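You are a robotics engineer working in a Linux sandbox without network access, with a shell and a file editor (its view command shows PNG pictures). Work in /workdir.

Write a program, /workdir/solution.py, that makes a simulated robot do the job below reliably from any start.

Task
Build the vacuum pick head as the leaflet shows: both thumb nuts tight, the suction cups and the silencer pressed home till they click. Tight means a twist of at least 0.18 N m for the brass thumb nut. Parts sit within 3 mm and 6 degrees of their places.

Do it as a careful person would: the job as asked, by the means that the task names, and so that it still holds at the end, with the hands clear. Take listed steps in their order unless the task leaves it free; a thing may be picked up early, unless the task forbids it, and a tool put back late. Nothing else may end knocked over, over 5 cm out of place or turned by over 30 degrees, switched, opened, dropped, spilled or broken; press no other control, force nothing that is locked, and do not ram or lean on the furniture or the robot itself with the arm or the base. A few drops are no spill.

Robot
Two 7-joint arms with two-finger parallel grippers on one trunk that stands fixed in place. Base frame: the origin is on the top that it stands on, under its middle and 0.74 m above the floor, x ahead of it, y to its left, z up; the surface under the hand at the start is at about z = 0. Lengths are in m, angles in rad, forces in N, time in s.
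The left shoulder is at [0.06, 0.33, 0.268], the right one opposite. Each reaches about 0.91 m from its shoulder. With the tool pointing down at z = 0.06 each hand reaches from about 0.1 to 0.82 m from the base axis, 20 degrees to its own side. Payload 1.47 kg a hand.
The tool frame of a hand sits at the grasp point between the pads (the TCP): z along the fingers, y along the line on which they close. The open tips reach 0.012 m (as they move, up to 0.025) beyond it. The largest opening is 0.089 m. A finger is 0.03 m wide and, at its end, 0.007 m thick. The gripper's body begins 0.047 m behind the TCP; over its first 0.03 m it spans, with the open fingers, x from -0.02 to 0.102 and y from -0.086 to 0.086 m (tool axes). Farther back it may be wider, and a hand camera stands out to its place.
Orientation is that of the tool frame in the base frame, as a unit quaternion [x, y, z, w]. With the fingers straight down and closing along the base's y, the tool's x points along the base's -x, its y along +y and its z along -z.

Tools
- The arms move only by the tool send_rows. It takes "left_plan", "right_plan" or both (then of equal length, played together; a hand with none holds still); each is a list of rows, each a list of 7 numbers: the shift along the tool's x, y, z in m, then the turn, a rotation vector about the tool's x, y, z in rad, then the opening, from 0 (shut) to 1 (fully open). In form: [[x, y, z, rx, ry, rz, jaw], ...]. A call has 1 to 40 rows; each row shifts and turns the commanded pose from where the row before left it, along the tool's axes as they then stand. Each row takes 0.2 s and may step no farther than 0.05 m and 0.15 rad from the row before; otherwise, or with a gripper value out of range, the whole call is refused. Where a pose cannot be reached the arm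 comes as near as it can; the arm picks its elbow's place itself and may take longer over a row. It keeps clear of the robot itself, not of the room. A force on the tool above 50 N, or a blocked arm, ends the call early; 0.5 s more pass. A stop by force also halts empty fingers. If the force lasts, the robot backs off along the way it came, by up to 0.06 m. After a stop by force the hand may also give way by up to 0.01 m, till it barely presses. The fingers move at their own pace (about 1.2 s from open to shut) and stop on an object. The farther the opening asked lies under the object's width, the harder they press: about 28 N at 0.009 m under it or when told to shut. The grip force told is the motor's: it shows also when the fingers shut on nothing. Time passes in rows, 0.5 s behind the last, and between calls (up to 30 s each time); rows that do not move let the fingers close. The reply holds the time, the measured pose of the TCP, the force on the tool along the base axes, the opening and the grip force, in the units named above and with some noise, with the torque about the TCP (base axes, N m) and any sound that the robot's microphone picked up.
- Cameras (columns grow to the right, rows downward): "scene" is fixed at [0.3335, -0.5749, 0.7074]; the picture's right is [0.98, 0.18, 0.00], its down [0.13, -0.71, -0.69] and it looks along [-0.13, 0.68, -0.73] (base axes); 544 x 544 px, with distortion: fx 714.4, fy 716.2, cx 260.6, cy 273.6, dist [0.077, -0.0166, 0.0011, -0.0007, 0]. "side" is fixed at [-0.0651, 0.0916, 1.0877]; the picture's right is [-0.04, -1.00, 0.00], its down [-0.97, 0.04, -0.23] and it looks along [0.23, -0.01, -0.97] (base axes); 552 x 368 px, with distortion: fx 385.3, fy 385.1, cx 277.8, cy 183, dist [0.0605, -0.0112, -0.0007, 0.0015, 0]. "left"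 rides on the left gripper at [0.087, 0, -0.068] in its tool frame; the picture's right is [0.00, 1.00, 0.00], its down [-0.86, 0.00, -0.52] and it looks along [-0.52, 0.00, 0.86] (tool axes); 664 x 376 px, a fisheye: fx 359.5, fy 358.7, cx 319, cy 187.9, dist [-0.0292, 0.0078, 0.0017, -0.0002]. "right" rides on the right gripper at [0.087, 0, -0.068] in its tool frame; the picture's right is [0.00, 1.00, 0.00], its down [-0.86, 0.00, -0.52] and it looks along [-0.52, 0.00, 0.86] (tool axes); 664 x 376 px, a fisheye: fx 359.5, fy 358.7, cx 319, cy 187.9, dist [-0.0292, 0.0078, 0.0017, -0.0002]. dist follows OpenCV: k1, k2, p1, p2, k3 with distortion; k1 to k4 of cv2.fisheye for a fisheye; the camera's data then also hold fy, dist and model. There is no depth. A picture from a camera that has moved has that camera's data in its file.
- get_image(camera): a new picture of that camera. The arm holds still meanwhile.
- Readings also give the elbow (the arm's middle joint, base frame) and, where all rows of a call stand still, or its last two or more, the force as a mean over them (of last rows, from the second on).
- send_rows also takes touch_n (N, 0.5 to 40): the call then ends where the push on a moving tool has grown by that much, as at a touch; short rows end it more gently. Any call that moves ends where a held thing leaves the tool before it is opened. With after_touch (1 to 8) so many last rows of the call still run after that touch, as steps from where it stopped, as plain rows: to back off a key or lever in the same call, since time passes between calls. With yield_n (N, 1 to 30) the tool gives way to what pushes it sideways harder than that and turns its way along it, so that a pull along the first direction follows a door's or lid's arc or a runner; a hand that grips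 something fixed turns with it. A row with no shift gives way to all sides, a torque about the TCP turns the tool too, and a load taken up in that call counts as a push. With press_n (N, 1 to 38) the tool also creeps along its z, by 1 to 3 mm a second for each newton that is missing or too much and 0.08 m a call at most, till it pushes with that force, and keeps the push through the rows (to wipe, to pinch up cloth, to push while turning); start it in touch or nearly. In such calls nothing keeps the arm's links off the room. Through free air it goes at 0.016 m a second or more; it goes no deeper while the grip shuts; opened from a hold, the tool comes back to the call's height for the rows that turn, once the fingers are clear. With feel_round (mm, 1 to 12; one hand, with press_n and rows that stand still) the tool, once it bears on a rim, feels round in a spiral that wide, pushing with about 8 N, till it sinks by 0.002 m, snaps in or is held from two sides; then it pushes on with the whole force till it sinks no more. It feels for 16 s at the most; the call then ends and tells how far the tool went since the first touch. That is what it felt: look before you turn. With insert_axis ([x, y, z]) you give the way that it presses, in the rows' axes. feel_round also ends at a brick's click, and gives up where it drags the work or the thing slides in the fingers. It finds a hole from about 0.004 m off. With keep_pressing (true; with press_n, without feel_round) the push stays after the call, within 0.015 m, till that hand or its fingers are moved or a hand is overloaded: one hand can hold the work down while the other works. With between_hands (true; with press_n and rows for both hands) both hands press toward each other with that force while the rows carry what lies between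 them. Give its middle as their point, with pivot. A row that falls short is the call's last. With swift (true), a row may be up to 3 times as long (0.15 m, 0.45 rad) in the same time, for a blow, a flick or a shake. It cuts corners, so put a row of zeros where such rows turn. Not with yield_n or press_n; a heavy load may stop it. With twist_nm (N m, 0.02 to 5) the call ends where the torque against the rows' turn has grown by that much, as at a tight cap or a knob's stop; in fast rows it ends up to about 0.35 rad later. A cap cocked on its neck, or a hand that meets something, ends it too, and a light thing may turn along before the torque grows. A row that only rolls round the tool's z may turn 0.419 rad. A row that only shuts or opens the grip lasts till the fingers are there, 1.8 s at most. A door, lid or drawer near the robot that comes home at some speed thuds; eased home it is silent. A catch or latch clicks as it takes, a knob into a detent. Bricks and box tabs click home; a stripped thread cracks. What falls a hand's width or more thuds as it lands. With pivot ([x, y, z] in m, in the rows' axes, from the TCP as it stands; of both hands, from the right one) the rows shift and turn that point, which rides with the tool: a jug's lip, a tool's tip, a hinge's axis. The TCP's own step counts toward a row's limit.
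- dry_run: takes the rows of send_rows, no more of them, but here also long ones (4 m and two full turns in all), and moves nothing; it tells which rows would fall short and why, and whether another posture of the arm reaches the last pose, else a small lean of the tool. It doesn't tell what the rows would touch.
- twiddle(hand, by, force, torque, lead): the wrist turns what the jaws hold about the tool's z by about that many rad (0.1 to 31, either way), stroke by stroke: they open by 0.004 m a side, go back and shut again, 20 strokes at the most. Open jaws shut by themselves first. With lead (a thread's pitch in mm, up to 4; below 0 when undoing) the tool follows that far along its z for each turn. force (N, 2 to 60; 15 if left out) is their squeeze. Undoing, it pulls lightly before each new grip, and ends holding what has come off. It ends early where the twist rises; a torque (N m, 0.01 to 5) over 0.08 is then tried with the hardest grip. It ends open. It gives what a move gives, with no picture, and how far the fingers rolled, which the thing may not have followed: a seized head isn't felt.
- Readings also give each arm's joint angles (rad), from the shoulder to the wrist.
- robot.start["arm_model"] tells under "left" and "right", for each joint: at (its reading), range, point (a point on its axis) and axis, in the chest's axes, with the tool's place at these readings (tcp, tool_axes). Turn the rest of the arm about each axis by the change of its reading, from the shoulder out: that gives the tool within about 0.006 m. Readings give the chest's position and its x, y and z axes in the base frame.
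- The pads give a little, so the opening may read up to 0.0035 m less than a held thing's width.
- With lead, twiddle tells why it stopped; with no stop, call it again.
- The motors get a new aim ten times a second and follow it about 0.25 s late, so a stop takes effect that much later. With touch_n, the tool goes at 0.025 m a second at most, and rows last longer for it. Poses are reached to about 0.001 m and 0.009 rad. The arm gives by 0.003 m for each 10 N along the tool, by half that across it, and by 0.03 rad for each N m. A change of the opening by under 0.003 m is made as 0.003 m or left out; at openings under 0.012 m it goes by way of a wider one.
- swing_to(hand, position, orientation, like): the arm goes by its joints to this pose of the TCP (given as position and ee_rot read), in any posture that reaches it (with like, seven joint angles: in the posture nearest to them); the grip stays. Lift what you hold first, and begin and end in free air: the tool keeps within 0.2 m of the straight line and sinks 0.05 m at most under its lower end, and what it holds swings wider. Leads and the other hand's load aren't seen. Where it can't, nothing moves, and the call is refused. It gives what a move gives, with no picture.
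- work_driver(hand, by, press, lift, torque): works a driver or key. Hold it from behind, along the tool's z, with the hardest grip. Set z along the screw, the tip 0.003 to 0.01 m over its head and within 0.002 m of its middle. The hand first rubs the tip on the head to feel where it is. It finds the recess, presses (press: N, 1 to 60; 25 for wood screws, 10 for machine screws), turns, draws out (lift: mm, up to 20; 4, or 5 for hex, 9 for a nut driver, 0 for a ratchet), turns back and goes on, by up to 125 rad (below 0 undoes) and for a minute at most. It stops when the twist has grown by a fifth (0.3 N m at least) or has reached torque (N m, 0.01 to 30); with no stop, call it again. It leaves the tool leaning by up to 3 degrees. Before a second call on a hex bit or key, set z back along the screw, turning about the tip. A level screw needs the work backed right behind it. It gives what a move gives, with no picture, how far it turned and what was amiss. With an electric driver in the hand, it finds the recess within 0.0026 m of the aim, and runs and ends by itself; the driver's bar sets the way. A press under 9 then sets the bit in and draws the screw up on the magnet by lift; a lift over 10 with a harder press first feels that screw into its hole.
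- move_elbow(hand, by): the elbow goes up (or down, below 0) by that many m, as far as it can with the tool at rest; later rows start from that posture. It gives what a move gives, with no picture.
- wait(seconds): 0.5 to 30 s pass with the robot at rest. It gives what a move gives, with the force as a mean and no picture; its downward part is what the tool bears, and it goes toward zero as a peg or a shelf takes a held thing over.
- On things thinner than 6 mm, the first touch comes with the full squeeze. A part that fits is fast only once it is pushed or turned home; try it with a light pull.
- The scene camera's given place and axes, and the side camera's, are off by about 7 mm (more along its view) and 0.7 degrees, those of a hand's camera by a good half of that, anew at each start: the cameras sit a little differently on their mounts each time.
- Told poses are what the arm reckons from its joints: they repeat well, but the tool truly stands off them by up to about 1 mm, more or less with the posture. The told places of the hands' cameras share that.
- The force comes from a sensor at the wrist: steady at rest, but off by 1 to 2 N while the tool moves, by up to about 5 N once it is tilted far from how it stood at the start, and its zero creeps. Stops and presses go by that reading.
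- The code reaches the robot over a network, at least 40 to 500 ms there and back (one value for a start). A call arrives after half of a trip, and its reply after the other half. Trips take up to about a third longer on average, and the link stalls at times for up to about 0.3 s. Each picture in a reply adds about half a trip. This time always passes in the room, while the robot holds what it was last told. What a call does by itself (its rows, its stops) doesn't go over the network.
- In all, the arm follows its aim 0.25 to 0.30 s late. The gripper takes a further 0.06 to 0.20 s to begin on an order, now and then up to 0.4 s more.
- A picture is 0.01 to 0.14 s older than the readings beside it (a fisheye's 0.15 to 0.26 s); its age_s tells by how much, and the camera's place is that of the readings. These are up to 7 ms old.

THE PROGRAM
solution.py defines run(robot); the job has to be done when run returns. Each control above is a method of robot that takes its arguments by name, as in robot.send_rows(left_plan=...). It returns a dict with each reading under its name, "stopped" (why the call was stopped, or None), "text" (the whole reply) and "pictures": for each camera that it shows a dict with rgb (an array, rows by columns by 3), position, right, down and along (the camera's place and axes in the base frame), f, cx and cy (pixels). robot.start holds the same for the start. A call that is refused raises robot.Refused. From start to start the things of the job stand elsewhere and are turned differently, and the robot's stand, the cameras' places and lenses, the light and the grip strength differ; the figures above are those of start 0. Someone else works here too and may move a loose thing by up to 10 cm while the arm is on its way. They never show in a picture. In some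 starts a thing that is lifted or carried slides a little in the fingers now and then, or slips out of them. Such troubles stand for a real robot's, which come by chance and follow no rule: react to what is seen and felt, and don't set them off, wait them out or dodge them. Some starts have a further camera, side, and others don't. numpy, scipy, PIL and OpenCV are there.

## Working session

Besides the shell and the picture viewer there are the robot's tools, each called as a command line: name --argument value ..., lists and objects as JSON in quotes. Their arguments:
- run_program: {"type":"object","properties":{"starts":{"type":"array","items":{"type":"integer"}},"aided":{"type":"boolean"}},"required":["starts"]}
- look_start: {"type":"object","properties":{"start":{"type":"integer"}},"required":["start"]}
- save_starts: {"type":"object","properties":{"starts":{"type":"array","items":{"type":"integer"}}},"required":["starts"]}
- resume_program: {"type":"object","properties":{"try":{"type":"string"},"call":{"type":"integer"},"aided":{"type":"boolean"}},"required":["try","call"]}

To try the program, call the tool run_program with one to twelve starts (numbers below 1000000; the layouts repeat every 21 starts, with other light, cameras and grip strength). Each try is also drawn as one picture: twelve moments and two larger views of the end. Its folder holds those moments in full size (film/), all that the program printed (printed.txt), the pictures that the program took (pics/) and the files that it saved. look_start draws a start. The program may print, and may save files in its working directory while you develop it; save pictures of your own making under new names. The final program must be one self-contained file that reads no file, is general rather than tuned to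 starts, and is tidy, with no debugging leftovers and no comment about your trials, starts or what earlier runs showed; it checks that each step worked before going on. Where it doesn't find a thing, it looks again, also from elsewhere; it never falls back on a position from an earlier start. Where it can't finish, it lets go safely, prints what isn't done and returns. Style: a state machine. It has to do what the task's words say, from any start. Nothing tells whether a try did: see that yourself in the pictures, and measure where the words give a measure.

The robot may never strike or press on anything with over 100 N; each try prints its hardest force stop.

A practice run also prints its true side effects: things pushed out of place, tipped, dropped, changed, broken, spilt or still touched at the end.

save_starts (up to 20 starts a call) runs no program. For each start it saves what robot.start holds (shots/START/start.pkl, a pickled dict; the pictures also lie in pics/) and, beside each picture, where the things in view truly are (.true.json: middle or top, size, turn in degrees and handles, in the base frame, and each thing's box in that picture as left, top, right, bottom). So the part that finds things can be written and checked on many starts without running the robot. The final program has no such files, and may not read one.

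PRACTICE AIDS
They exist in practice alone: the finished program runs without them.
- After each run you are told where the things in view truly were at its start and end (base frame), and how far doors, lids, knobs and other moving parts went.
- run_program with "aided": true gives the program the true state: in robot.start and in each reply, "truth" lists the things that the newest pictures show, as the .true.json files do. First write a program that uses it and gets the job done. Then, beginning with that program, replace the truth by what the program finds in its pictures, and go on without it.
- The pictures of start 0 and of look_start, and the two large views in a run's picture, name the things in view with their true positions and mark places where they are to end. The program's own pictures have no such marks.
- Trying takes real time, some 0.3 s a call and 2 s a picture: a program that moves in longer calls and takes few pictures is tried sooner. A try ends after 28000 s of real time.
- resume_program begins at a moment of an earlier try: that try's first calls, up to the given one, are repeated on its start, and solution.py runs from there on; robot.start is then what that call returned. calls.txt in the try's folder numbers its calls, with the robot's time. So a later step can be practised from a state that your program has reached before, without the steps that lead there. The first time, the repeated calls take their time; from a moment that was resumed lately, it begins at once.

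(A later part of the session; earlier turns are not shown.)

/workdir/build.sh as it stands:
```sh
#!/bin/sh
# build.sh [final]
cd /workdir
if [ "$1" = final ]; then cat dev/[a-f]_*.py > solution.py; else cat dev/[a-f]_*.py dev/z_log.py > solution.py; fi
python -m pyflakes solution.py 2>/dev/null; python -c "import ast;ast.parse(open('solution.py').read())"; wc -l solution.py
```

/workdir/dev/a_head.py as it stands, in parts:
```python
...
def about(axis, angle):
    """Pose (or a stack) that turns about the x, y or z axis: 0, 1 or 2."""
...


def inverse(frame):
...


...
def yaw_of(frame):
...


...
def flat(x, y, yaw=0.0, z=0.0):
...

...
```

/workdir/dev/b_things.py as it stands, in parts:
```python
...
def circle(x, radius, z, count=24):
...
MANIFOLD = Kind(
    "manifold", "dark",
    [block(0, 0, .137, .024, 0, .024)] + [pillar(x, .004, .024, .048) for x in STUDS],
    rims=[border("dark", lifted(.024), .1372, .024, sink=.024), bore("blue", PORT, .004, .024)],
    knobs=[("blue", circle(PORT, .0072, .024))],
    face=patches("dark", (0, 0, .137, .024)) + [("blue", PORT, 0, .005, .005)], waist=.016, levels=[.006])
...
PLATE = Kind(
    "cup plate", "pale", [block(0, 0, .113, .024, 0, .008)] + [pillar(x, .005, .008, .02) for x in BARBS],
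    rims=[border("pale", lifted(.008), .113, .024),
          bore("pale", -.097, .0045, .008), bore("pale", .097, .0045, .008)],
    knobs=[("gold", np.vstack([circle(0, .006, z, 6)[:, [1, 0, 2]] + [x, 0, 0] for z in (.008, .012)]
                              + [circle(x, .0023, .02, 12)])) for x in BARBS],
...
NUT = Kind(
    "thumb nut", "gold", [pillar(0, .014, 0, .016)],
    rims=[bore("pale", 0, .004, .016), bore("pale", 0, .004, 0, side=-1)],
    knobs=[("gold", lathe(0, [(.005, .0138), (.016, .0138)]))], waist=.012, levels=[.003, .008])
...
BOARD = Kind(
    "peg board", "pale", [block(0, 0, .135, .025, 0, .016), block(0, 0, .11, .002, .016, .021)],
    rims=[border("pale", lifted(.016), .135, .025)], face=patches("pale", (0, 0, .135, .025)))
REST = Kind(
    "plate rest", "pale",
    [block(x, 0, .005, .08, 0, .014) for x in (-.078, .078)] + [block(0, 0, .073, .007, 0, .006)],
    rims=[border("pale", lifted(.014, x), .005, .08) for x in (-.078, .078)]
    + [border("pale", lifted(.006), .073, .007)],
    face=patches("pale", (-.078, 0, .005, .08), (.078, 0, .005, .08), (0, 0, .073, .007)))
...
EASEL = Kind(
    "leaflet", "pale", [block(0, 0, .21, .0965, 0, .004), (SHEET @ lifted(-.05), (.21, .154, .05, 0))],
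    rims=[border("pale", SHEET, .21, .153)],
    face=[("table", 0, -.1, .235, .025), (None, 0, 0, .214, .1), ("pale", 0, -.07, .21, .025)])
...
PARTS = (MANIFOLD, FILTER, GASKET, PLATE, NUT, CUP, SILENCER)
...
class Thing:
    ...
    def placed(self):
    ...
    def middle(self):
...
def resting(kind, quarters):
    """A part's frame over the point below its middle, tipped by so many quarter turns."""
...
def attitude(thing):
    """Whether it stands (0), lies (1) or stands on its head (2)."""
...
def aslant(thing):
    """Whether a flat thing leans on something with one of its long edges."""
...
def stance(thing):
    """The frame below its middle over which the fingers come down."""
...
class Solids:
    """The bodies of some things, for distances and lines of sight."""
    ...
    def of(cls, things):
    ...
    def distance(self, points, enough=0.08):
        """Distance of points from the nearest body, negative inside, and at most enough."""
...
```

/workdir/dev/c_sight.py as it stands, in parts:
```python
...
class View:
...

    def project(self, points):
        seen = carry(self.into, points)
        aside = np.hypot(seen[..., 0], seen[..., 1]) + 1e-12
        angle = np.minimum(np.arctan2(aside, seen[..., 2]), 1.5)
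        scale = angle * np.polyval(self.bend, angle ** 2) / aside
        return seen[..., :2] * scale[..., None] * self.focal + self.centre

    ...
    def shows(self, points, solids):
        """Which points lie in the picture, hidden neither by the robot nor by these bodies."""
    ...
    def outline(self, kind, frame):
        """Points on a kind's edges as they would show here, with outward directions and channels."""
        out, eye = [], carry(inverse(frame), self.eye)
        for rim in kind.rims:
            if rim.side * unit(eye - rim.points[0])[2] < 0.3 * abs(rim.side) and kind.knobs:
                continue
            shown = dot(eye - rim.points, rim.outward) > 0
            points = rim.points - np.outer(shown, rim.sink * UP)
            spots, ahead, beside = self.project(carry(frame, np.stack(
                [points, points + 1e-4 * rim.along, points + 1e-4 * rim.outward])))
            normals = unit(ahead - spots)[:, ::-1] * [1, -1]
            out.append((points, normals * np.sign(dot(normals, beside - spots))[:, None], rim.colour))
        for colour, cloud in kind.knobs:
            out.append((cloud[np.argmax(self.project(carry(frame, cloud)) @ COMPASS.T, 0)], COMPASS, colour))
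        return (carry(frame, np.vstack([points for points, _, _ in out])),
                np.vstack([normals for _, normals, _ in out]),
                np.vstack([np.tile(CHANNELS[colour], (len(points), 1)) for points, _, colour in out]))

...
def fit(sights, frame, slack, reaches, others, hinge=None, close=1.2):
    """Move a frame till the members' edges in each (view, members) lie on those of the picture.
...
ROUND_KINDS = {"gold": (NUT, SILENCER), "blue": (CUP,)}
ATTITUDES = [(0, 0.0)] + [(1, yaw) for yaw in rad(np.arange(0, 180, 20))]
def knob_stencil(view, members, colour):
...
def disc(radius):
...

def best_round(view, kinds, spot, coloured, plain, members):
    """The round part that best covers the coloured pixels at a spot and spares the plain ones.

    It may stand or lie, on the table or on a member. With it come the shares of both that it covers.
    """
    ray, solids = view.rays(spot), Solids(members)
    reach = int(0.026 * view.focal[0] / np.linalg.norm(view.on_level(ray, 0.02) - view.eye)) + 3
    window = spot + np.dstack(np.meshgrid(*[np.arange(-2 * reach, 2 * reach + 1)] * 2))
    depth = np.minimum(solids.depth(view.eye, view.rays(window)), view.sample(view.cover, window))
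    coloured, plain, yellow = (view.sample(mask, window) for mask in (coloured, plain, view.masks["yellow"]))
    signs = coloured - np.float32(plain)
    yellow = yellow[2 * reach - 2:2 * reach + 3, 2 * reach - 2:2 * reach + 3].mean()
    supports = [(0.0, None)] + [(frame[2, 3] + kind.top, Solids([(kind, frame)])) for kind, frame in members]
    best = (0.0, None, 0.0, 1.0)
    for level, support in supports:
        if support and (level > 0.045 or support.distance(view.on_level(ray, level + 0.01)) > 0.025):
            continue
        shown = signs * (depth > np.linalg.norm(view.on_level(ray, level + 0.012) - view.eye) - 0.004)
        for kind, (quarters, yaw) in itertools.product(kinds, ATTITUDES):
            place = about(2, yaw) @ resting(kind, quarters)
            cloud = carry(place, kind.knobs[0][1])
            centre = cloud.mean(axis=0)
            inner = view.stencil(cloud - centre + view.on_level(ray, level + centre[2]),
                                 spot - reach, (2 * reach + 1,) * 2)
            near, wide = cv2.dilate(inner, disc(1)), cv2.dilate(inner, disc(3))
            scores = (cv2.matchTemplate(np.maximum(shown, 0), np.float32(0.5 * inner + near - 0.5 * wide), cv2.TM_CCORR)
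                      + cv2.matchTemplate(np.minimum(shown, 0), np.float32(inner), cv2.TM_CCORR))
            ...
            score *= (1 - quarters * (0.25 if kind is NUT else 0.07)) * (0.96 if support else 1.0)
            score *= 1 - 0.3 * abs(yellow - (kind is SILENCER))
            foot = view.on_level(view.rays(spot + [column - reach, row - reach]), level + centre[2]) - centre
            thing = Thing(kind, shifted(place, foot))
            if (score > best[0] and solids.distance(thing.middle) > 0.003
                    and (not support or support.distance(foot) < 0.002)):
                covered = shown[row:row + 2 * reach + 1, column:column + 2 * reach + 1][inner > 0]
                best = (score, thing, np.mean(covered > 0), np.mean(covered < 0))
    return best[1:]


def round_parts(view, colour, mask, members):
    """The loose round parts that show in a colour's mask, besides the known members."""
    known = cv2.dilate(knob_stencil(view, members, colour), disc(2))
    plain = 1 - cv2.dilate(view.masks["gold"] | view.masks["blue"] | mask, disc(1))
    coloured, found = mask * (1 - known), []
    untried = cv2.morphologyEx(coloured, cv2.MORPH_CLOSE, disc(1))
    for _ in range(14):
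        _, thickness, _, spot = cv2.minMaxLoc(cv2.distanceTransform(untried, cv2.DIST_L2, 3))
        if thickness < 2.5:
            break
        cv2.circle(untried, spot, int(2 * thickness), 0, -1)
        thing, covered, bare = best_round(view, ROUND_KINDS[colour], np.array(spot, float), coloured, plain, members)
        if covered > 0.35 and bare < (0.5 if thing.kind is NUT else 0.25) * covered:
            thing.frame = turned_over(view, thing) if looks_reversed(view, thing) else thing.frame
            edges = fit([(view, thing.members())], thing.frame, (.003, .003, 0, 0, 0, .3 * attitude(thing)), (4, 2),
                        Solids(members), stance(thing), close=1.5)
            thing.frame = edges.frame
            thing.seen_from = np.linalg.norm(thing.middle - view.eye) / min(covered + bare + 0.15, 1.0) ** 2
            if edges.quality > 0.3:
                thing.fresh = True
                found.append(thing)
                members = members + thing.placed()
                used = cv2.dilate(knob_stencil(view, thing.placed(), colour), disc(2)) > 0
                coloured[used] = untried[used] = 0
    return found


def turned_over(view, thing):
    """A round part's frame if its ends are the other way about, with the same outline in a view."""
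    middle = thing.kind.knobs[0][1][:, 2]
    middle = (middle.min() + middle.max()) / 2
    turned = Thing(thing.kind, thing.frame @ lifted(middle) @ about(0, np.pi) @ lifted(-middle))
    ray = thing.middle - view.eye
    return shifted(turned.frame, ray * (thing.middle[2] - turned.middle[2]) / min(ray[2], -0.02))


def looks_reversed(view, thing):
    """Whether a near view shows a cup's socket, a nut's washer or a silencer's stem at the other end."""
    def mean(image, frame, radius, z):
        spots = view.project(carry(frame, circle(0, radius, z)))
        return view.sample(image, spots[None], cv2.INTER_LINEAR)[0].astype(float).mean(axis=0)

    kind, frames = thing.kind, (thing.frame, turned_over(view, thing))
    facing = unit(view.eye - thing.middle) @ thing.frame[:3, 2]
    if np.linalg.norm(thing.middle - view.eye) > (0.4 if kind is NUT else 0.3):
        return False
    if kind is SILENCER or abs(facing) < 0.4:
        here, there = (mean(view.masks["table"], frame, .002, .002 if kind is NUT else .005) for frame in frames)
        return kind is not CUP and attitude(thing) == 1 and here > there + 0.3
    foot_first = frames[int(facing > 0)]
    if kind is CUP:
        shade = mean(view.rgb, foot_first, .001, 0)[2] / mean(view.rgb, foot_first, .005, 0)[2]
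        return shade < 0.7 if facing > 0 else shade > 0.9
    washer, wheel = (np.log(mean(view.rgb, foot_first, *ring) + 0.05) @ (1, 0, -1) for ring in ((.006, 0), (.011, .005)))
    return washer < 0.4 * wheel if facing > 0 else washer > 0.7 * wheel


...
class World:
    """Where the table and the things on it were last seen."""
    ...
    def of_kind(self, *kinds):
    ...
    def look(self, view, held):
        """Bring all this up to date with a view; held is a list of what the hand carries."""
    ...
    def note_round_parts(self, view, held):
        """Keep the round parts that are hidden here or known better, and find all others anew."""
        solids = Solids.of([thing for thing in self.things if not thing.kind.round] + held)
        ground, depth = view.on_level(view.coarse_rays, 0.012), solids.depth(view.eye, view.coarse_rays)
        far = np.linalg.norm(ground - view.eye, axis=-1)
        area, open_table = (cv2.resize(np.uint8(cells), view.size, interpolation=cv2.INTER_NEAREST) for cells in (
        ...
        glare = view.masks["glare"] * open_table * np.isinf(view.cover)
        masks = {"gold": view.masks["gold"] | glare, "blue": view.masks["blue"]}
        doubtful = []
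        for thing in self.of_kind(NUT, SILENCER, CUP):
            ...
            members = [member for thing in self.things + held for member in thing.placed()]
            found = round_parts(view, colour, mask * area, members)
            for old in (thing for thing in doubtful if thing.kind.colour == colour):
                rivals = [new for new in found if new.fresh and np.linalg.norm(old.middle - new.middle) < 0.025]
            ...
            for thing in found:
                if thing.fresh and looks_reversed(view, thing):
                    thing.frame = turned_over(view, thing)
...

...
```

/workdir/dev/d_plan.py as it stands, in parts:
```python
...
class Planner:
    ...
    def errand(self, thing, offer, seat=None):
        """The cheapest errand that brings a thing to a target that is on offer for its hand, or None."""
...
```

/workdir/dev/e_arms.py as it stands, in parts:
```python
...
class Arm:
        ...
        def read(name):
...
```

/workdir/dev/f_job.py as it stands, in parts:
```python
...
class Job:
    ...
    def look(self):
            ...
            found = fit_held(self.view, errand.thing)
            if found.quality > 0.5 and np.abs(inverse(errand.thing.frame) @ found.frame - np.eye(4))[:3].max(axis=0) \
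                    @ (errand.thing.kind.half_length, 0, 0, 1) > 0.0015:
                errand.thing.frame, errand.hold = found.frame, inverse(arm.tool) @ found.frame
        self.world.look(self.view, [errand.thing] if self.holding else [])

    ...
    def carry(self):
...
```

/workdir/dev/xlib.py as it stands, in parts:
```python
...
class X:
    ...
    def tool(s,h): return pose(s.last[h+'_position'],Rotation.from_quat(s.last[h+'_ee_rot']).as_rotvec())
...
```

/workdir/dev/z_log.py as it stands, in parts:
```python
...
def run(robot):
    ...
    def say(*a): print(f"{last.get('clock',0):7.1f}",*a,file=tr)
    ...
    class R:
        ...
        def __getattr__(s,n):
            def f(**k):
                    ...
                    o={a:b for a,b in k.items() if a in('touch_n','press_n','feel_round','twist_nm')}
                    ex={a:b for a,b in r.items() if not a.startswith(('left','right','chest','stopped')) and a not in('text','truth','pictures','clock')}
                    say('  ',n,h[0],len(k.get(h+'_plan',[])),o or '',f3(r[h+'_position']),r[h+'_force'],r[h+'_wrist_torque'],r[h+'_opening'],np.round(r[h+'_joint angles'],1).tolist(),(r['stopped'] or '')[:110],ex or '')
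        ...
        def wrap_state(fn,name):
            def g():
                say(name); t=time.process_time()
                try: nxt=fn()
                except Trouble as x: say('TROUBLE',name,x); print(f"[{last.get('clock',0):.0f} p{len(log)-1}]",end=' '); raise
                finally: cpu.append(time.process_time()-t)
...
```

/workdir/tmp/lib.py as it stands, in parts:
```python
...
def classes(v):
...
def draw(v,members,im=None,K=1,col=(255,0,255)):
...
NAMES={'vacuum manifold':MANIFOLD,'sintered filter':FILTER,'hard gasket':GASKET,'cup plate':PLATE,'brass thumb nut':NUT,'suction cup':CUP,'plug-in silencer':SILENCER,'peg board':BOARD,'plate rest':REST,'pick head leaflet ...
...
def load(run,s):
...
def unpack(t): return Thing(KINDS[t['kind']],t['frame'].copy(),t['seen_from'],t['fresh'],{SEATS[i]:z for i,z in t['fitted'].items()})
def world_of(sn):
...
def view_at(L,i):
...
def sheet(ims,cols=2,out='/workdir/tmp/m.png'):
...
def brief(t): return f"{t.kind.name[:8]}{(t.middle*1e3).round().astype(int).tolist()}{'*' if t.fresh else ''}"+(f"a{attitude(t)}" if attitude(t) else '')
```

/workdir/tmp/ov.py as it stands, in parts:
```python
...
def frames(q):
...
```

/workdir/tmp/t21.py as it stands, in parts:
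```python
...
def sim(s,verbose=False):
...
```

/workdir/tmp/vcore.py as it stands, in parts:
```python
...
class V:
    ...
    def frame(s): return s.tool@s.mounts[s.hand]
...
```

```bash
cd /workdir; python - <<'E'
def sub(p,a,b,n=1):
    s=open(p).read();assert s.count(a)>=1,(p,a);open(p,'w').write(s.replace(a,b,n))
s=open('dev/f_job.py').read();a=s.index('            if found.quality > 0.5 and np.abs');b=s.index('                errand.thing.frame, errand.hold = found')
open('dev/f_job.py','w').write(s[:a]+'            if found.quality > 0.5 and distance(found.frame, errand.thing.frame) > 0.0018 * errand.thing.kind.round:\n'+s[b:])
sub('dev/c_sight.py',' * abs(rim.side) and kind.knobs:',' * abs(rim.side):')
E
cd tmp; export OMP_NUM_THREADS=1; cat t14.py; cat > t35.py <<'E'
# replay World.look on each logged picture from its 'before' state; report fresh things that disagree with truth, and near things that are not fresh
from lib import *
def check(w,v,l):
    o=[]
    for t in w.things:
        if not t.fresh: continue
        c=[x for x in l['truth'] if NAMES.get(x['name']) is t.kind]
        mid=carry(t.frame,(0,0,{MANIFOLD:.024,PLATE:.01,BOARD:.0105,REST:.007,EASEL:.133}.get(t.kind,t.kind.top/2)))
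        far=np.linalg.norm(mid-v.eye);x=min(c,key=lambda x:np.linalg.norm(mid-x['centre']),default=None)
        if x is None or np.linalg.norm(mid-x['centre'])>.03:
            if t.kind.round or x is not None: o.append('FALSE '+brief(t))
            continue
        e=mid-x['centre'];dt=np.degrees(np.arccos(np.clip(t.frame[2,2],-1,1)))-x['tilt']
        if np.linalg.norm(e)>max(.0025,.014*far) and t.kind is not EASEL or abs(dt)>8 and far<.3: o.append(f"{t.kind.name[:8]}@{far:.2f} e{(e*1e3).round().astype(int).tolist()} t{dt:.0f}/{x['tilt']}")
    return o
for a in sys.argv[2:]:
    s,*r=a.split(':');L=load(int(sys.argv[1]),s);n=0;t0=time.time()
    for i,l in enumerate(L):
        sn=l['before']
        if not sn or (r and str(i) not in r[0].split(',')): continue
        v=view_at(L,i);w=world_of(sn);held=[]
        if sn['held']:
            held=[unpack(sn['held'])];held[0].frame=v.tool@((l.get('after') or sn)['hold'])
        w.look(v,held);o=check(w,v,l);n+=1
        for t in w.things:
            far=np.linalg.norm(t.middle-v.eye)
            if not t.fresh and far<.24 and t.kind in PARTS and v.shows(carry(t.frame,[(0,0,t.kind.top)]),Solids.of(held)).all(): o.append('stale '+brief(t))
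        if o or r: print(s,i,*o,*([brief(t) for t in w.things if t.fresh] if r else []))
        l['pic'].pop('rgb')
    print(s,n,'pictures',f'{(time.time()-t0)/n:.2f}s')
E
(python t35.py 11 10 0 11 > o0 2>&1 &  python t35.py 11 8 > o1 2>&1; wait); cat o0 o1 | cut -c1-200
```

```text
exec(open('tmp/lib.py').read())
M=pickle.load(open('tmp/mounts.pkl','rb'))
S=[int(a) for a in sys.argv[1:]] or range(21,42)
for s in S:
    L=survey_log(s);C=colours_of(L);t=time.time();V=[view_of(l,M[s],C) for l in L];w=World(V);t=time.time()-t
    print(s,f'{t:.1f}s',compare(w.things,truth_of(L))[0])
if len(S)==1:
    ims=[]
    for v in V:
        im=draw(v,[m for x in w.things for m in x.placed()],K=2);ims.append(cv2.resize(im,None,fx=.5,fy=.5,interpolation=cv2.INTER_AREA))
    mont(ims,'tmp/m.png',2);mont([classes(v) for v in V],'tmp/m1.png',2,.7)
10 47 pictures 0.24s
0 15 stale manifold[239, 140, 12]
0 21 cup plat@0.18 e[-1, -1, -2] t1/17
0 31 peg boar@0.28 e[-8, 4, -1] t0/0
0 32 stale silencer[79, -157, 19]
0 34 FALSE silencer[334, 194, 43]*a1
0 35 FALSE silencer[342, 200, 55]* thumb nu@0.30 e[-8, 2, -2] t90/0
0 41 pictures 0.79s
11 11 stale thumb nu[77, 54, 8] stale suction [78, 52, 28]
11 23 FALSE silencer[73, 49, 8]*a1 FALSE suction [50, 72, 12]*
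11 25 stale silencer[73, 49, 8]a1 stale suction [78, 52, 28]
11 27 manifold@0.32 e[2, -5, 0] t0/0
11 28 stale suction [224, -6, 28]
11 51 pictures 0.18s
8 17 FALSE silencer[85, -183, 8]*a1
8 25 stale silencer[120, -69, 19]
8 31 FALSE silencer[89, 0, 8]*a1
8 46 FALSE silencer[95, 13, 8]*a1
8 47 FALSE silencer[96, 10, 8]*a1
8 48 FALSE silencer[82, 3, 8]*a1
8 51 FALSE silencer[83, 2, 8]*a1
8 68 suction @0.38 e[9, -1, -4] t90/0
8 74 stale thumb nu[87, 10, 8]
8 75 stale thumb nu[87, 10, 8]
8 76 stale thumb nu[87, 10, 8]
8 77 stale thumb nu[87, 10, 8]
8 82 stale suction [184, -43, 13] stale thumb nu[87, 10, 8]
8 83 stale suction [184, -43, 13] stale thumb nu[87, 10, 8]
8 84 stale thumb nu[87, 10, 8]
8 85 stale thumb nu[87, 10, 8]
8 86 stale thumb nu[87, 10, 8]
8 87 stale thumb nu[87, 10, 8]
8 88 stale thumb nu[87, 10, 8]
8 89 stale thumb nu[87, 10, 8]
8 94 stale thumb nu[87, 10, 8]
8 87 pictures 0.39s
```

```bash
cd /workdir/tmp; export OMP_NUM_THREADS=1; cat > t36.py <<'E'
# t36.py run:start:i:x,y ... zoom on a point: raw+overlay after replay | classes
from lib import *
ims=[];cache={}
for a in sys.argv[1:]:
    run,s,i,p=a.split(':');L=cache.setdefault((run,s),None) or load(int(run),s);cache[run,s]=L;i=int(i);sn=L[i]['before'];v=view_at(L,i);w=world_of(sn);held=[]
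    if sn['held']: held=[unpack(sn['held'])];held[0].frame=v.tool@sn['hold']
    P=np.r_[[float(x)/1e3 for x in p.split(',')],.01][:3];w.look(v,held);c=v.project(P).round().astype(int);r=max(int(.028*360/np.linalg.norm(P-v.eye)),20)
    K=4;im=draw(v,[m for t in w.things if t.kind.round for m in t.placed()],K=K);cl=cv2.resize(classes(v),None,fx=K,fy=K,interpolation=0)
    cut=lambda im:cv2.resize(cv2.getRectSubPix(im,(2*r*K,2*r*K),tuple((c*K).astype(float))),(220,220),interpolation=cv2.INTER_AREA)
    o=np.vstack([cut(im),cut(cl)]);cv2.putText(o,f'{s}:{i}',(3,14),0,.5,(255,255,255),1);ims.append(o)
    print(s,i,f'{np.linalg.norm(P-v.eye):.2f}',[brief(t) for t in w.things if np.linalg.norm(t.middle-P)<.035])
sheet(ims,6)
E
python t36.py 11:8:{70,74,82,88,46,31}:88,10 11:8:17:81,-178 11:11:{11,23,25}:79,53 11:8:25:120,-68 11:0:32:79,-158
```

```text
8 70 0.18 ['thumb nu[88, 10, 8]*a2']
8 74 0.21 ['thumb nu[87, 10, 8]']
8 82 0.20 ['thumb nu[87, 10, 8]']
8 88 0.18 ['thumb nu[87, 10, 8]']
8 46 0.57 ['silencer[95, 13, 8]*a1']
8 31 0.43 ['silencer[89, 0, 8]*a1']
8 17 0.52 ['silencer[85, -183, 8]*a1']
11 11 0.19 ['thumb nu[77, 54, 8]', 'suction [78, 52, 28]']
11 23 0.44 ['silencer[73, 49, 8]*a1', 'suction [78, 52, 28]']
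11 25 0.19 ['silencer[73, 49, 8]a1', 'suction [78, 52, 28]']
8 25 0.20 ['silencer[120, -69, 19]']
0 32 0.17 ['silencer[79, -157, 19]']
```

View /workdir/tmp/m.png

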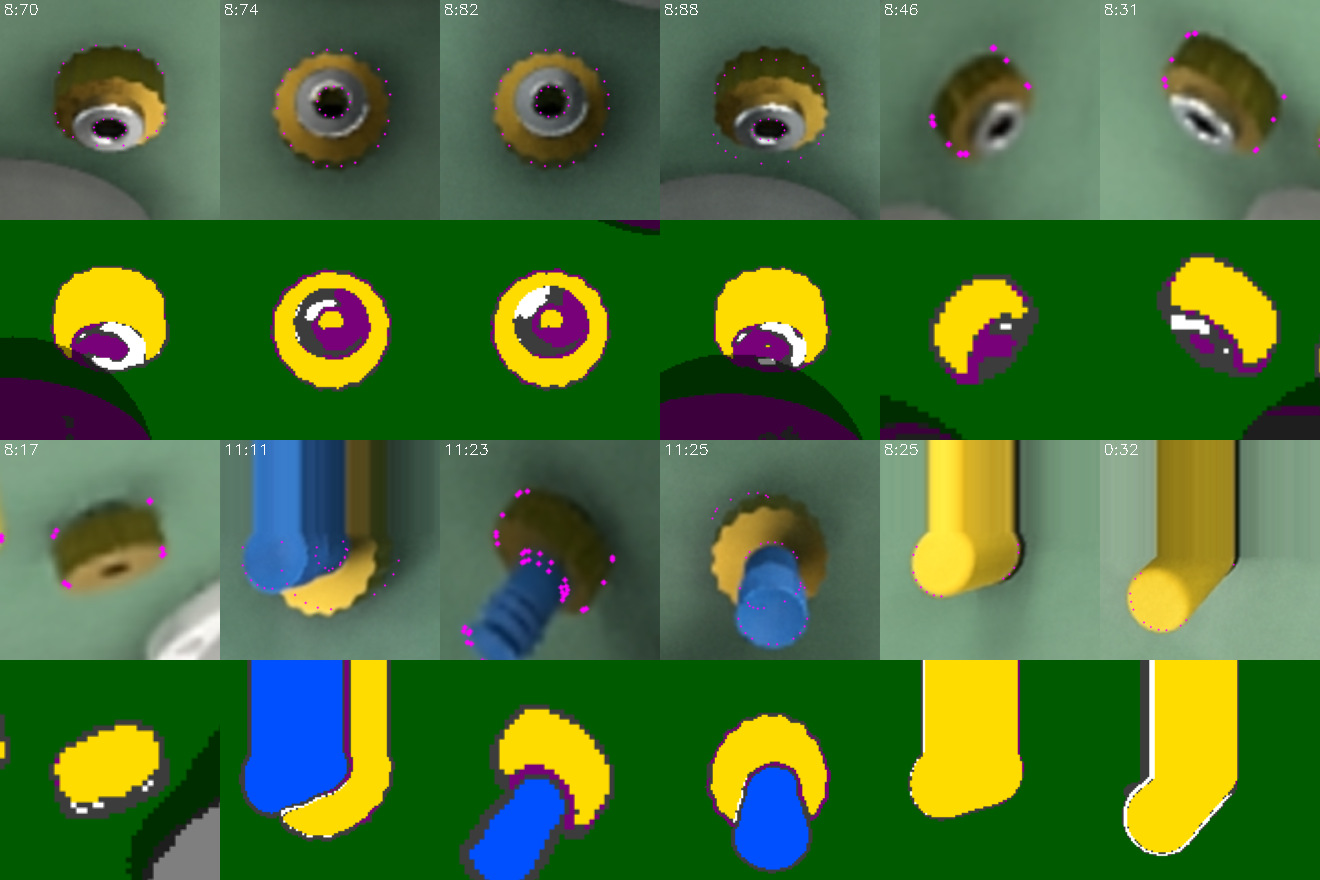

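```bash
cd /workdir; python - <<'E'
def sub(p,a,b,n=1):
    s=open(p).read();assert s.count(a)>=1,(p,a);open(p,'w').write(s.replace(a,b,n))
C='dev/c_sight.py'
sub(C,'''def best_round(view, kinds, spot, coloured, plain, members):
    """The round part that best covers the coloured pixels at a spot and spares the plain ones.

    It may stand or lie, on the table or on a member. With it come the shares of both that it covers.
    """''','''def filled(mask, filling):
    """A mask with the bays and holes of its blobs closed, as far as they are of a filling."""
    hulls = np.zeros_like(mask)
    for outline in cv2.findContours(mask, cv2.RETR_EXTERNAL, cv2.CHAIN_APPROX_SIMPLE)[0]:
        hull = cv2.convexHull(outline)
        if cv2.contourArea(outline) > 0.4 * cv2.contourArea(hull):
            cv2.fillConvexPoly(hulls, hull, 1)
    return mask | (hulls & filling)


def best_round(view, kind, spot, coloured, plain, members):
    """The part of a kind that best covers the coloured pixels at a spot and spares the plain ones.

    It may stand or lie, on the table or on a member. With it come its score and the shares of both that it covers.
    """''')
sub(C,"for kind, (quarters, yaw) in itertools.product(kinds, ATTITUDES):","for quarters, yaw in ATTITUDES:")
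sub(C,"    return best[1:]\n","    return best\n")
s=open(C).read();a=s.index('        thing, covered, bare = best_round(');b=s.index('def turned_over(')
s=s[:a]+'''        guesses = [best_round(view, kind, np.array(spot, float), coloured, plain, members) for kind in ROUND_KINDS[colour]]
        for _, thing, covered, bare in sorted(guesses, key=lambda guess: -guess[0]):
            if covered < 0.35 or bare > 0.25 * covered:
                continue
            thing.frame = turned_over(view, thing) if looks_reversed(view, thing) else thing.frame
            edges = fit([(view, thing.members())], thing.frame, (.003, .003, 0, 0, 0, .3 * attitude(thing)), (4, 2),
                        Solids(members), stance(thing), close=1.5)
            if edges.quality > 0.3:
                thing.frame, thing.fresh = edges.frame, True
                thing.seen_from = np.linalg.norm(thing.middle - view.eye) / min(covered + bare + 0.15, 1.0) ** 2
                found.append(thing)
                members = members + thing.placed()
                used = cv2.dilate(knob_stencil(view, thing.placed(), colour), disc(2)) > 0
                coloured[used] = untried[used] = 0
                break
    return found


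'''+s[b:]
open(C,'w').write(s)
sub(C,'''masks = {"gold": view.masks["gold"] | glare, "blue"''','''masks = {"gold": filled(view.masks["gold"] | glare, 1 - view.masks["table"]), "blue"''')
E
cd tmp; export OMP_NUM_THREADS=1;(python t35.py 11 10 0 11 > o0 2>&1 &  python t35.py 11 8 > o1 2>&1; wait); cat o0 o1 | cut -c1-200; cd ..; (python tmp/t14.py $(seq 21 30) > tmp/o0 2>&1 & python tmp/t14.py $(seq 31 41) > tmp/o1 2>&1; wait); cat tmp/o0 tmp/o1 | cut -c1-260
```

```text
10 47 pictures 0.27s
0 15 stale manifold[239, 140, 12]
0 21 cup plat@0.18 e[-1, -1, -2] t1/17
0 31 peg boar@0.28 e[-8, 4, -1] t0/0
0 32 stale silencer[79, -157, 19]
0 34 FALSE silencer[334, 194, 43]*a1
0 41 pictures 0.88s
11 11 stale thumb nu[77, 54, 8] stale suction [78, 52, 28]
11 25 FALSE silencer[83, 50, 8]*a1 suction @0.19 e[-7, -7, -16] t0/0
11 27 manifold@0.32 e[2, -5, 0] t0/0
11 28 stale suction [224, -6, 28]
11 51 pictures 0.20s
8 17 FALSE silencer[85, -183, 8]*a1
8 25 stale silencer[120, -69, 19]
8 31 FALSE silencer[88, 1, 8]*a1
8 46 FALSE silencer[94, 11, 8]*a1
8 47 FALSE silencer[95, 9, 8]*a1
8 48 FALSE silencer[82, 3, 8]*a1
8 51 FALSE silencer[82, 4, 8]*a1
8 68 suction @0.38 e[9, -1, -4] t90/0
8 82 stale suction [184, -43, 13]
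8 83 stale suction [184, -43, 13]
8 87 pictures 0.35s
21 10.7s []
22 8.1s []
23 8.4s []
24 8.8s []
25 8.4s []
26 7.3s ['EXTRA leaflet[-0.176, 0.167, 0.002]']
27 7.6s ['EXTRA leaflet[-0.186, -0.135, 0.002]']
28 8.4s []
29 7.4s []
30 7.5s ['silencer e[3, -4, -1] y0 t0/0']
31 9.7s ['gasket e[1, -2, -4] y0 t1/0', 'cup plate e[1, -1, -4] y0 t0/0']
32 8.6s []
33 7.6s ['suction cup e[4, 1, 6] y0 t-87/87']
34 9.3s []
35 7.6s []
36 7.7s []
37 7.9s ['MISS thumb nut[0.059, -0.246, 0.008]', 'suction cup e[3, -3, -4] y0 t90/0', 'MISS suction cup[0.229, -0.716, 0.012]', 'EXTRA silencer[0.07, -0.252, 0.019]']
38 7.7s ['suction cup e[0, 4, 1] y0 t0/0']
39 8.0s ['gasket e[-1, 2, -4] y0 t1/0', 'cup plate e[0, 2, -3] y-0 t0/0', 'thumb nut e[4, 5, 0] y0 t0/0']
40 7.3s []
41 7.3s []
```

```bash
cd /workdir; python - <<'E'
def sub(p,a,b,n=1):
    s=open(p).read();assert s.count(a)>=1,(p,a);open(p,'w').write(s.replace(a,b,n))
C='dev/c_sight.py'
sub(C,'''            found = round_parts(view, colour, mask * area, members)
''','''            found = round_parts(view.behind("blue") if colour == "gold" else view, colour, mask * area, members)
''')
sub(C,'''    def project(self, points):''','''    def behind(self, colour):
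        """The same view, but with the pixels of a colour taken to hide whatever is there."""
        view = copy.copy(self)
        view.cover = np.where(cv2.dilate(self.masks[colour], disc(2)), np.float32(0), self.cover)
        return view

    def project(self, points):''')
E
cd tmp; export OMP_NUM_THREADS=1; python t35.py 11 11:11,23,24,25,26; cd ..; cat tmp/t21.py | head -60
```

```text
11 11 stale thumb nu[77, 54, 8] stale suction [78, 52, 28] filter[28, 161, 6]*
11 23 manifold[371, -99, 12]* peg boar[232, -110, 8]* thumb nu[79, 52, 8]* suction [301, -84, 12]* suction [83, -47, 12]* suction [78, 50, 28]*
11 24 manifold[370, -99, 12]* peg boar[232, -110, 8]* silencer[165, -170, 19]* suction [301, -84, 12]* suction [83, -47, 12]*
11 25 thumb nu@0.19 e[-2, -2, 0] t180/0 stale suction [78, 52, 28] peg boar[231, -110, 8]* thumb nu[77, 51, 8]*a2 silencer[165, -170, 19]* suction [224, -6, 28]* suction [83, -47, 12]*
11 26 thumb nu[79, 53, 8]* silencer[165, -169, 19]* suction [224, -5, 28]* suction [301, -84, 12]*
11 5 pictures 0.24s
exec(open('tmp/lib.py').read())
W={**pickle.load(open('tmp/w0.pkl','rb')),**pickle.load(open('tmp/w1.pkl','rb'))}
K={k.name:k for k in NAMES.values()}
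class A: pass
def world_of(s):
    w=World.__new__(World);w.edges=W[s]['edges'];w.missing=[];w.lost_at={};w.things=[Thing(K[n],f,d) for n,f,d in W[s]['things']];return w
def drawmap(w,title,marks=()):
    S=370;im=np.full((330,660,3),(70,110,70),np.uint8);P=lambda p:(int(330-p[1]*S),int(250-p[0]*S))
    yy,xx=np.mgrid[:330,:660];im[w.inland(np.dstack([(250-yy)/S,(330-xx)/S]))<0]=40
    for y in(0.33,-0.33): cv2.circle(im,P((0.06,y)),int(0.063*S),(230,230,230),-1)
    col={FILTER:(200,230,240),GASKET:(0,0,255),PLATE:(160,160,160),NUT:(0,140,200),CUP:(255,100,0),SILENCER:(0,255,255),EASEL:(255,200,255),BOARD:(255,255,255),REST:(200,200,100),MANIFOLD:(0,0,0)}
    for t in sorted(w.things,key=lambda t:t.middle[2]):
        for pl,(hx,hy,hz,c) in t.kind.solids[:3 if t.kind is REST else 1]:
            cv2.fillPoly(im,[np.array([P(p) for p in carry(t.frame@pl,[(hx,hy,0),(hx,-hy,0),(-hx,-hy,0),(-hx,hy,0)])])],col[t.kind])
    for a,b,k in marks:
        cv2.arrowedLine(im,P(a[:3,3]),P(b[:3,3]),(255,0,255),1,tipLength=.05)
        if not k.round: cv2.polylines(im,[np.array([P(p) for p in carry(b,np.array([(1,1,0),(1,-1,0),(-1,-1,0),(-1,1,0)])*[k.half_length,k.width/2,0])])],True,col[k],2)
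    cv2.putText(im,title,(5,15),0,.5,(255,255,255),1);return im
def sim(s,verbose=False):
    w=world_of(s);p=Planner(w,None);arms={h:A() for h in HANDS}
    for h,a in arms.items(): a.hand=h;a.tool=parked(h);a.joints=posture(h,a.tool)[0]
    a=p.arm=arms[W[s]['hand']];a.joints=np.array(W[s]['joints']);a.tool=arm_at(a.hand,a.joints)[0]
    out=[];sw=0;marks=[];t0=time.time();man=w.of_kind(MANIFOLD)[0];w0=world_of(s)
    def go(a,T,op,load=NO_LOAD,gone=()):
        nonlocal sw
        way=p.space(a.hand,w.without(*gone)).route(a.joints,T,op,load);sw+=len(way);a.joints=way[-1];a.tool=T
    try:
        for n in range(30):
            todo=[x for x in SEATS if x not in man.fitted]
            if not todo: break
            if not w.of_kind(todo[0].kind): out.append('NO '+todo[0].kind.name);man.fitted[todo[0]]=todo[0].home;continue
            t=time.time();e=p.bedding(man,todo) or p.toward(todo[0],man);t=time.time()-t
            if e.hand!=p.arm.hand: go(p.arm,parked(p.arm.hand),.03);p.arm=arms[e.hand]
            a=p.arm;go(a,withdrawn(e.pick),e.opening)
            go(a,withdrawn(e.place),e.thing.kind.width,place_beads(e.hold,e.thing.beads()),[e.thing])
            l=np.degrees(np.arcsin(e.pick[2,0]))
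            out.append(f"{e.hand[0].upper()}{e.thing.kind.name.split()[-1][:3]}{'' if e.seat else '*'}{'' if abs(l)<3 else '@%.0f'%l}{'n' if e.opening-e.thing.kind.width<.01 else ''}"+(f":{e.cost:.0f}" if e.cost>4.5 else ''))
            if verbose: print(out[-1],e.cost,e.pick[:3,3].round(3),e.target[:3,3].round(3),round(t,2))
            if e.seat: w.things.remove(e.thing);man.fitted[e.seat]=e.seat.home
            else: marks.append((e.thing.frame,e.target,e.thing.kind));e.thing.frame=e.target;e.thing.frame=stance(e.thing) if aslant(e.thing) else e.target
    except Trouble as t: out.append('TROUBLE '+str(t))
    print(s%21,f'{time.time()-t0:.0f}s n={len(out)} sw={sw}',' '.join(out));return drawmap(w0,str(s%21),marks)
if __name__=='__main__':
    S=[int(a)+21 for a in sys.argv[2:]];ims=[sim(s,len(S)==1) for s in S];mont(ims,sys.argv[1],3)
```

```bash
cd /workdir; python - <<'E'
def sub(p,a,b,n=1):
    s=open(p).read();assert s.count(a)>=1,(p,a);open(p,'w').write(s.replace(a,b,n))
C='dev/c_sight.py'
sub(C,'''            found = round_parts(view.behind("blue") if colour == "gold" else view, colour, mask * area, members)
''','''            sight = view.behind("blue") if colour == "gold" else view
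            found = round_parts(sight, colour, mask * area, members)
''')
sub(C,"if thing.fresh and looks_reversed(view, thing):","if thing.fresh and looks_reversed(sight, thing):")
sub(C,'''    foot_first = frames[int(facing > 0)]
''','''    foot_first = frames[int(facing > 0)]
    if not view.shows(carry(foot_first, circle(0, .005, 0)), Solids([])).all():
        return False
''')
sub('tmp/t21.py',"def sim(s,verbose=False):\n    w=world_of(s);","def sim(s,verbose=False):\n    w=world_of(s);MOD(w);")
sub('tmp/t21.py',"class A: pass","class A: pass\ndef MOD(w):\n    m=os.environ.get('MOD')\n    if m:\n        k,q=K[m.split(':')[0]],int(m.split(':')[1]);t=w.of_kind(k)[0];t.frame=flat(*t.middle[:2],1.0)@resting(k,q)")
sub('tmp/t21.py',"e.thing.frame=stance(e.thing) if aslant(e.thing) else e.target","e.thing.frame=stance(e.thing) if aslant(e.thing) else flat(*e.thing.middle[:2],yaw_of(e.target@about(1,-np.pi/2)))@resting(NUT,1) if e.thing.kind is NUT and attitude(e.thing)==1 else e.target")
E
cd tmp; export OMP_NUM_THREADS=1; python t35.py 11 11:25; cd ..; (python tmp/t21.py tmp/m.png $(seq 0 10) > tmp/o0 2>&1 & python tmp/t21.py tmp/m1.png $(seq 11 20) > tmp/o1 2>&1; wait); cat tmp/o0 tmp/o1; MOD="thumb nut:2" python tmp/t21.py tmp/m.png 8 10 3
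```

```text
11 25 peg boar[231, -110, 8]* thumb nu[78, 53, 8]* silencer[165, -170, 19]* suction [77, 51, 29]* suction [224, -6, 28]* suction [83, -47, 12]*
11 1 pictures 0.38s
0 13s n=16 sw=39 Lman*@30 Lfil@-15 Lgas@-15 Lpla* Lpla Lnut Lnut*@-30:5 Lnut Lcup@-15 Lcup@-30 Lcup Lcup@-15 Rcup*@45:11 Rcup*@60 Rcup Rsil@-15
1 11s n=14 sw=34 Rman*@30 Rfil Rgas Rpla@5 Rnut*@-30 Rnut Rnut*@-15 Rnut Rcup@-30 Rcup Rcup Rcup@-15 Rcup@-15 Rsil@-15
2 7s n=12 sw=45 Rman*@15 Rfil@-15 Lgas@-15 Lpla@-11 Lnut Rnut Rcup Rcup@-15 Rcup Rcup Rcup Rsil
3 10s n=12 sw=44 Lman*@30 Rfil Lgas@-15 Lpla@-15 Lnut Lnut Lcup Lcup@-15 Lcup@-15 Lcup@-15 Lcup Lsil@-30
4 10s n=14 sw=41 Rman*@15 Rfil*@-30 Rfil Lgas@-15 Lpla@-11 Lnut Lnut*@-15 Lnut Lcup Lcup Lcup Lcup Lcup Lsil@15
5 11s n=14 sw=40 Rman* Rcup*@-30 Rfil@-15 Rgas Rpla Rnut Rnut*@-30 Rnut Rcup Rcup@-30 Lcup Lcup@-30 Lcup Lsil
6 7s n=12 sw=44 Rman*@-15 Rfil@30 Rgas Rpla@10 Rnut Rnut Rcup Rcup Rcup Rcup Rcup Rsil
7 8s n=12 sw=40 Rman*@30 Rfil Rgas Rpla Rnut Lnut Lcup Lcup@15 Rcup Rcup Rcup Rsil
8 10s n=13 sw=34 Rman*@15 Lfil@-15:5 Lgas Lpla Lnut Lnut*@-15 Lnut Lcup Lcup Lcup@-15 Lcup Lcup Lsil
9 13s n=14 sw=38 Rman*@15 Rcup* Rfil Lgas Lpla Lnut Lnut*@-15 Lnut Lcup Lcup Lcup Lcup@15 Lcup@-15 Lsil@-15
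10 7s n=12 sw=30 Lman* Lfil@15 Rgas Rpla Rnut Rnut Rcup Rcup@-15 Rcup Rcup Rcup@-15 Rsil@-15
11 6s n=12 sw=36 Lman*@30 Rfil Lgas Lpla Lnut NO thumb nut Lcup Lcup Lcup Lcup@-15 Lcup@-15 Lsil
12 9s n=12 sw=35 Lman*@30 Lfil Lgas Lpla Lnut Rnut Rcup@-15 Rcup@30 Lcup Lcup Lcup@15 Lsil
13 7s n=13 sw=44 Lman* Rfil@-15:5 Rgas Rpla*@-4 Rpla Rnut Rnut Rcup@-30 Rcup@-30 Rcup@-30 Rcup Rcup@-15 Rsil
14 11s n=13 sw=44 Rman*@-15 Rfil Rgas Rpla@-15 Rnut Rnut*@-15 Rnut Rcup Rcup Rcup Rcup@-15 Rcup@-15 Rsil
15 14s n=14 sw=36 Rfil@-30 Rgas@-15n Rpla*@15 Rpla Rnut*@-15 Rnut Rnut*@-30 Rnut Rcup Rcup Rcup@-15 Rcup@-15 Rcup Rsil@-15
16 9s n=13 sw=44 Rman*@30n:5 Rfil Rgas Rpla Rnut NO thumb nut Rcup@-30 Rcup Rcup Rcup*@60 Rcup NO suction cup Rsil@-30
17 9s n=13 sw=43 Rman*@15 Rfil Lgas@-15 Lpla* Lpla Lnut Lnut Lcup@-15 Lcup Lcup Lcup Lcup@15 Lsil@15
18 10s n=13 sw=41 Rman* Rfil Lgas@-15 Lpla Lnut Lnut*@-30 Lnut Lcup Lcup Lcup@-15 Lcup@-15 Lcup@-15 Lsil@-15
19 13s n=13 sw=38 Lman*@-15 Lfil Lgas Lpla Rnut Rnut*@-15 Rnut Rcup@-15 Lcup Lcup Lcup Lcup Lsil@15
20 11s n=13 sw=38 Lman*@30 Lcup* Lfil@-15 Lgas Lpla Lnut Lnut Lcup Lcup Lcup Lcup Lcup Lsil@-15
8 20s n=16 sw=49 Rman*@15 Lfil@-15:5 Lgas Lpla Lnut*@-15 Lnut Lnut*:15 Rnut*@-15:10 Rnut*@60 Rnut Rcup Rcup Rcup@-15 Rcup Rcup@-15 Rsil
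10 17s n=14 sw=40 Lman* Lfil@15 Rgas Rpla Rnut Lnut*@-15:9 Rnut*@60 Rnut Rcup Rcup@-15 Rcup Rcup Rcup@-15 Rsil@-15
3 18s n=14 sw=53 Lman*@30 Rfil Lgas@-15 Lpla@-15 Lnut Lnut*@-15:7 Lnut*@60 Lnut Lcup Lcup@15 Lcup@15 Lcup@-15 Lcup Lsil@-30
```

```bash
cd /workdir; python - <<'E'
p='dev/z_log.py';s=open(p).read()
s=s.replace("                say(name); t=time.process_time()\n","                say(name); t=time.process_time()\n                if name=='RELEASE' and job.errand.seat: say('  off',job.errand.seat.name,np.round(1e3*(inverse(job.errand.place)@job.arm.tool)[:3,3],1).tolist())\n")
s=s.replace("not in('text','truth','pictures','clock')}","not in('text','truth','pictures','clock','head pan, tilt')}")
open(p,'w').write(s)
E
./build.sh
```

```text
2041 solution.py
```

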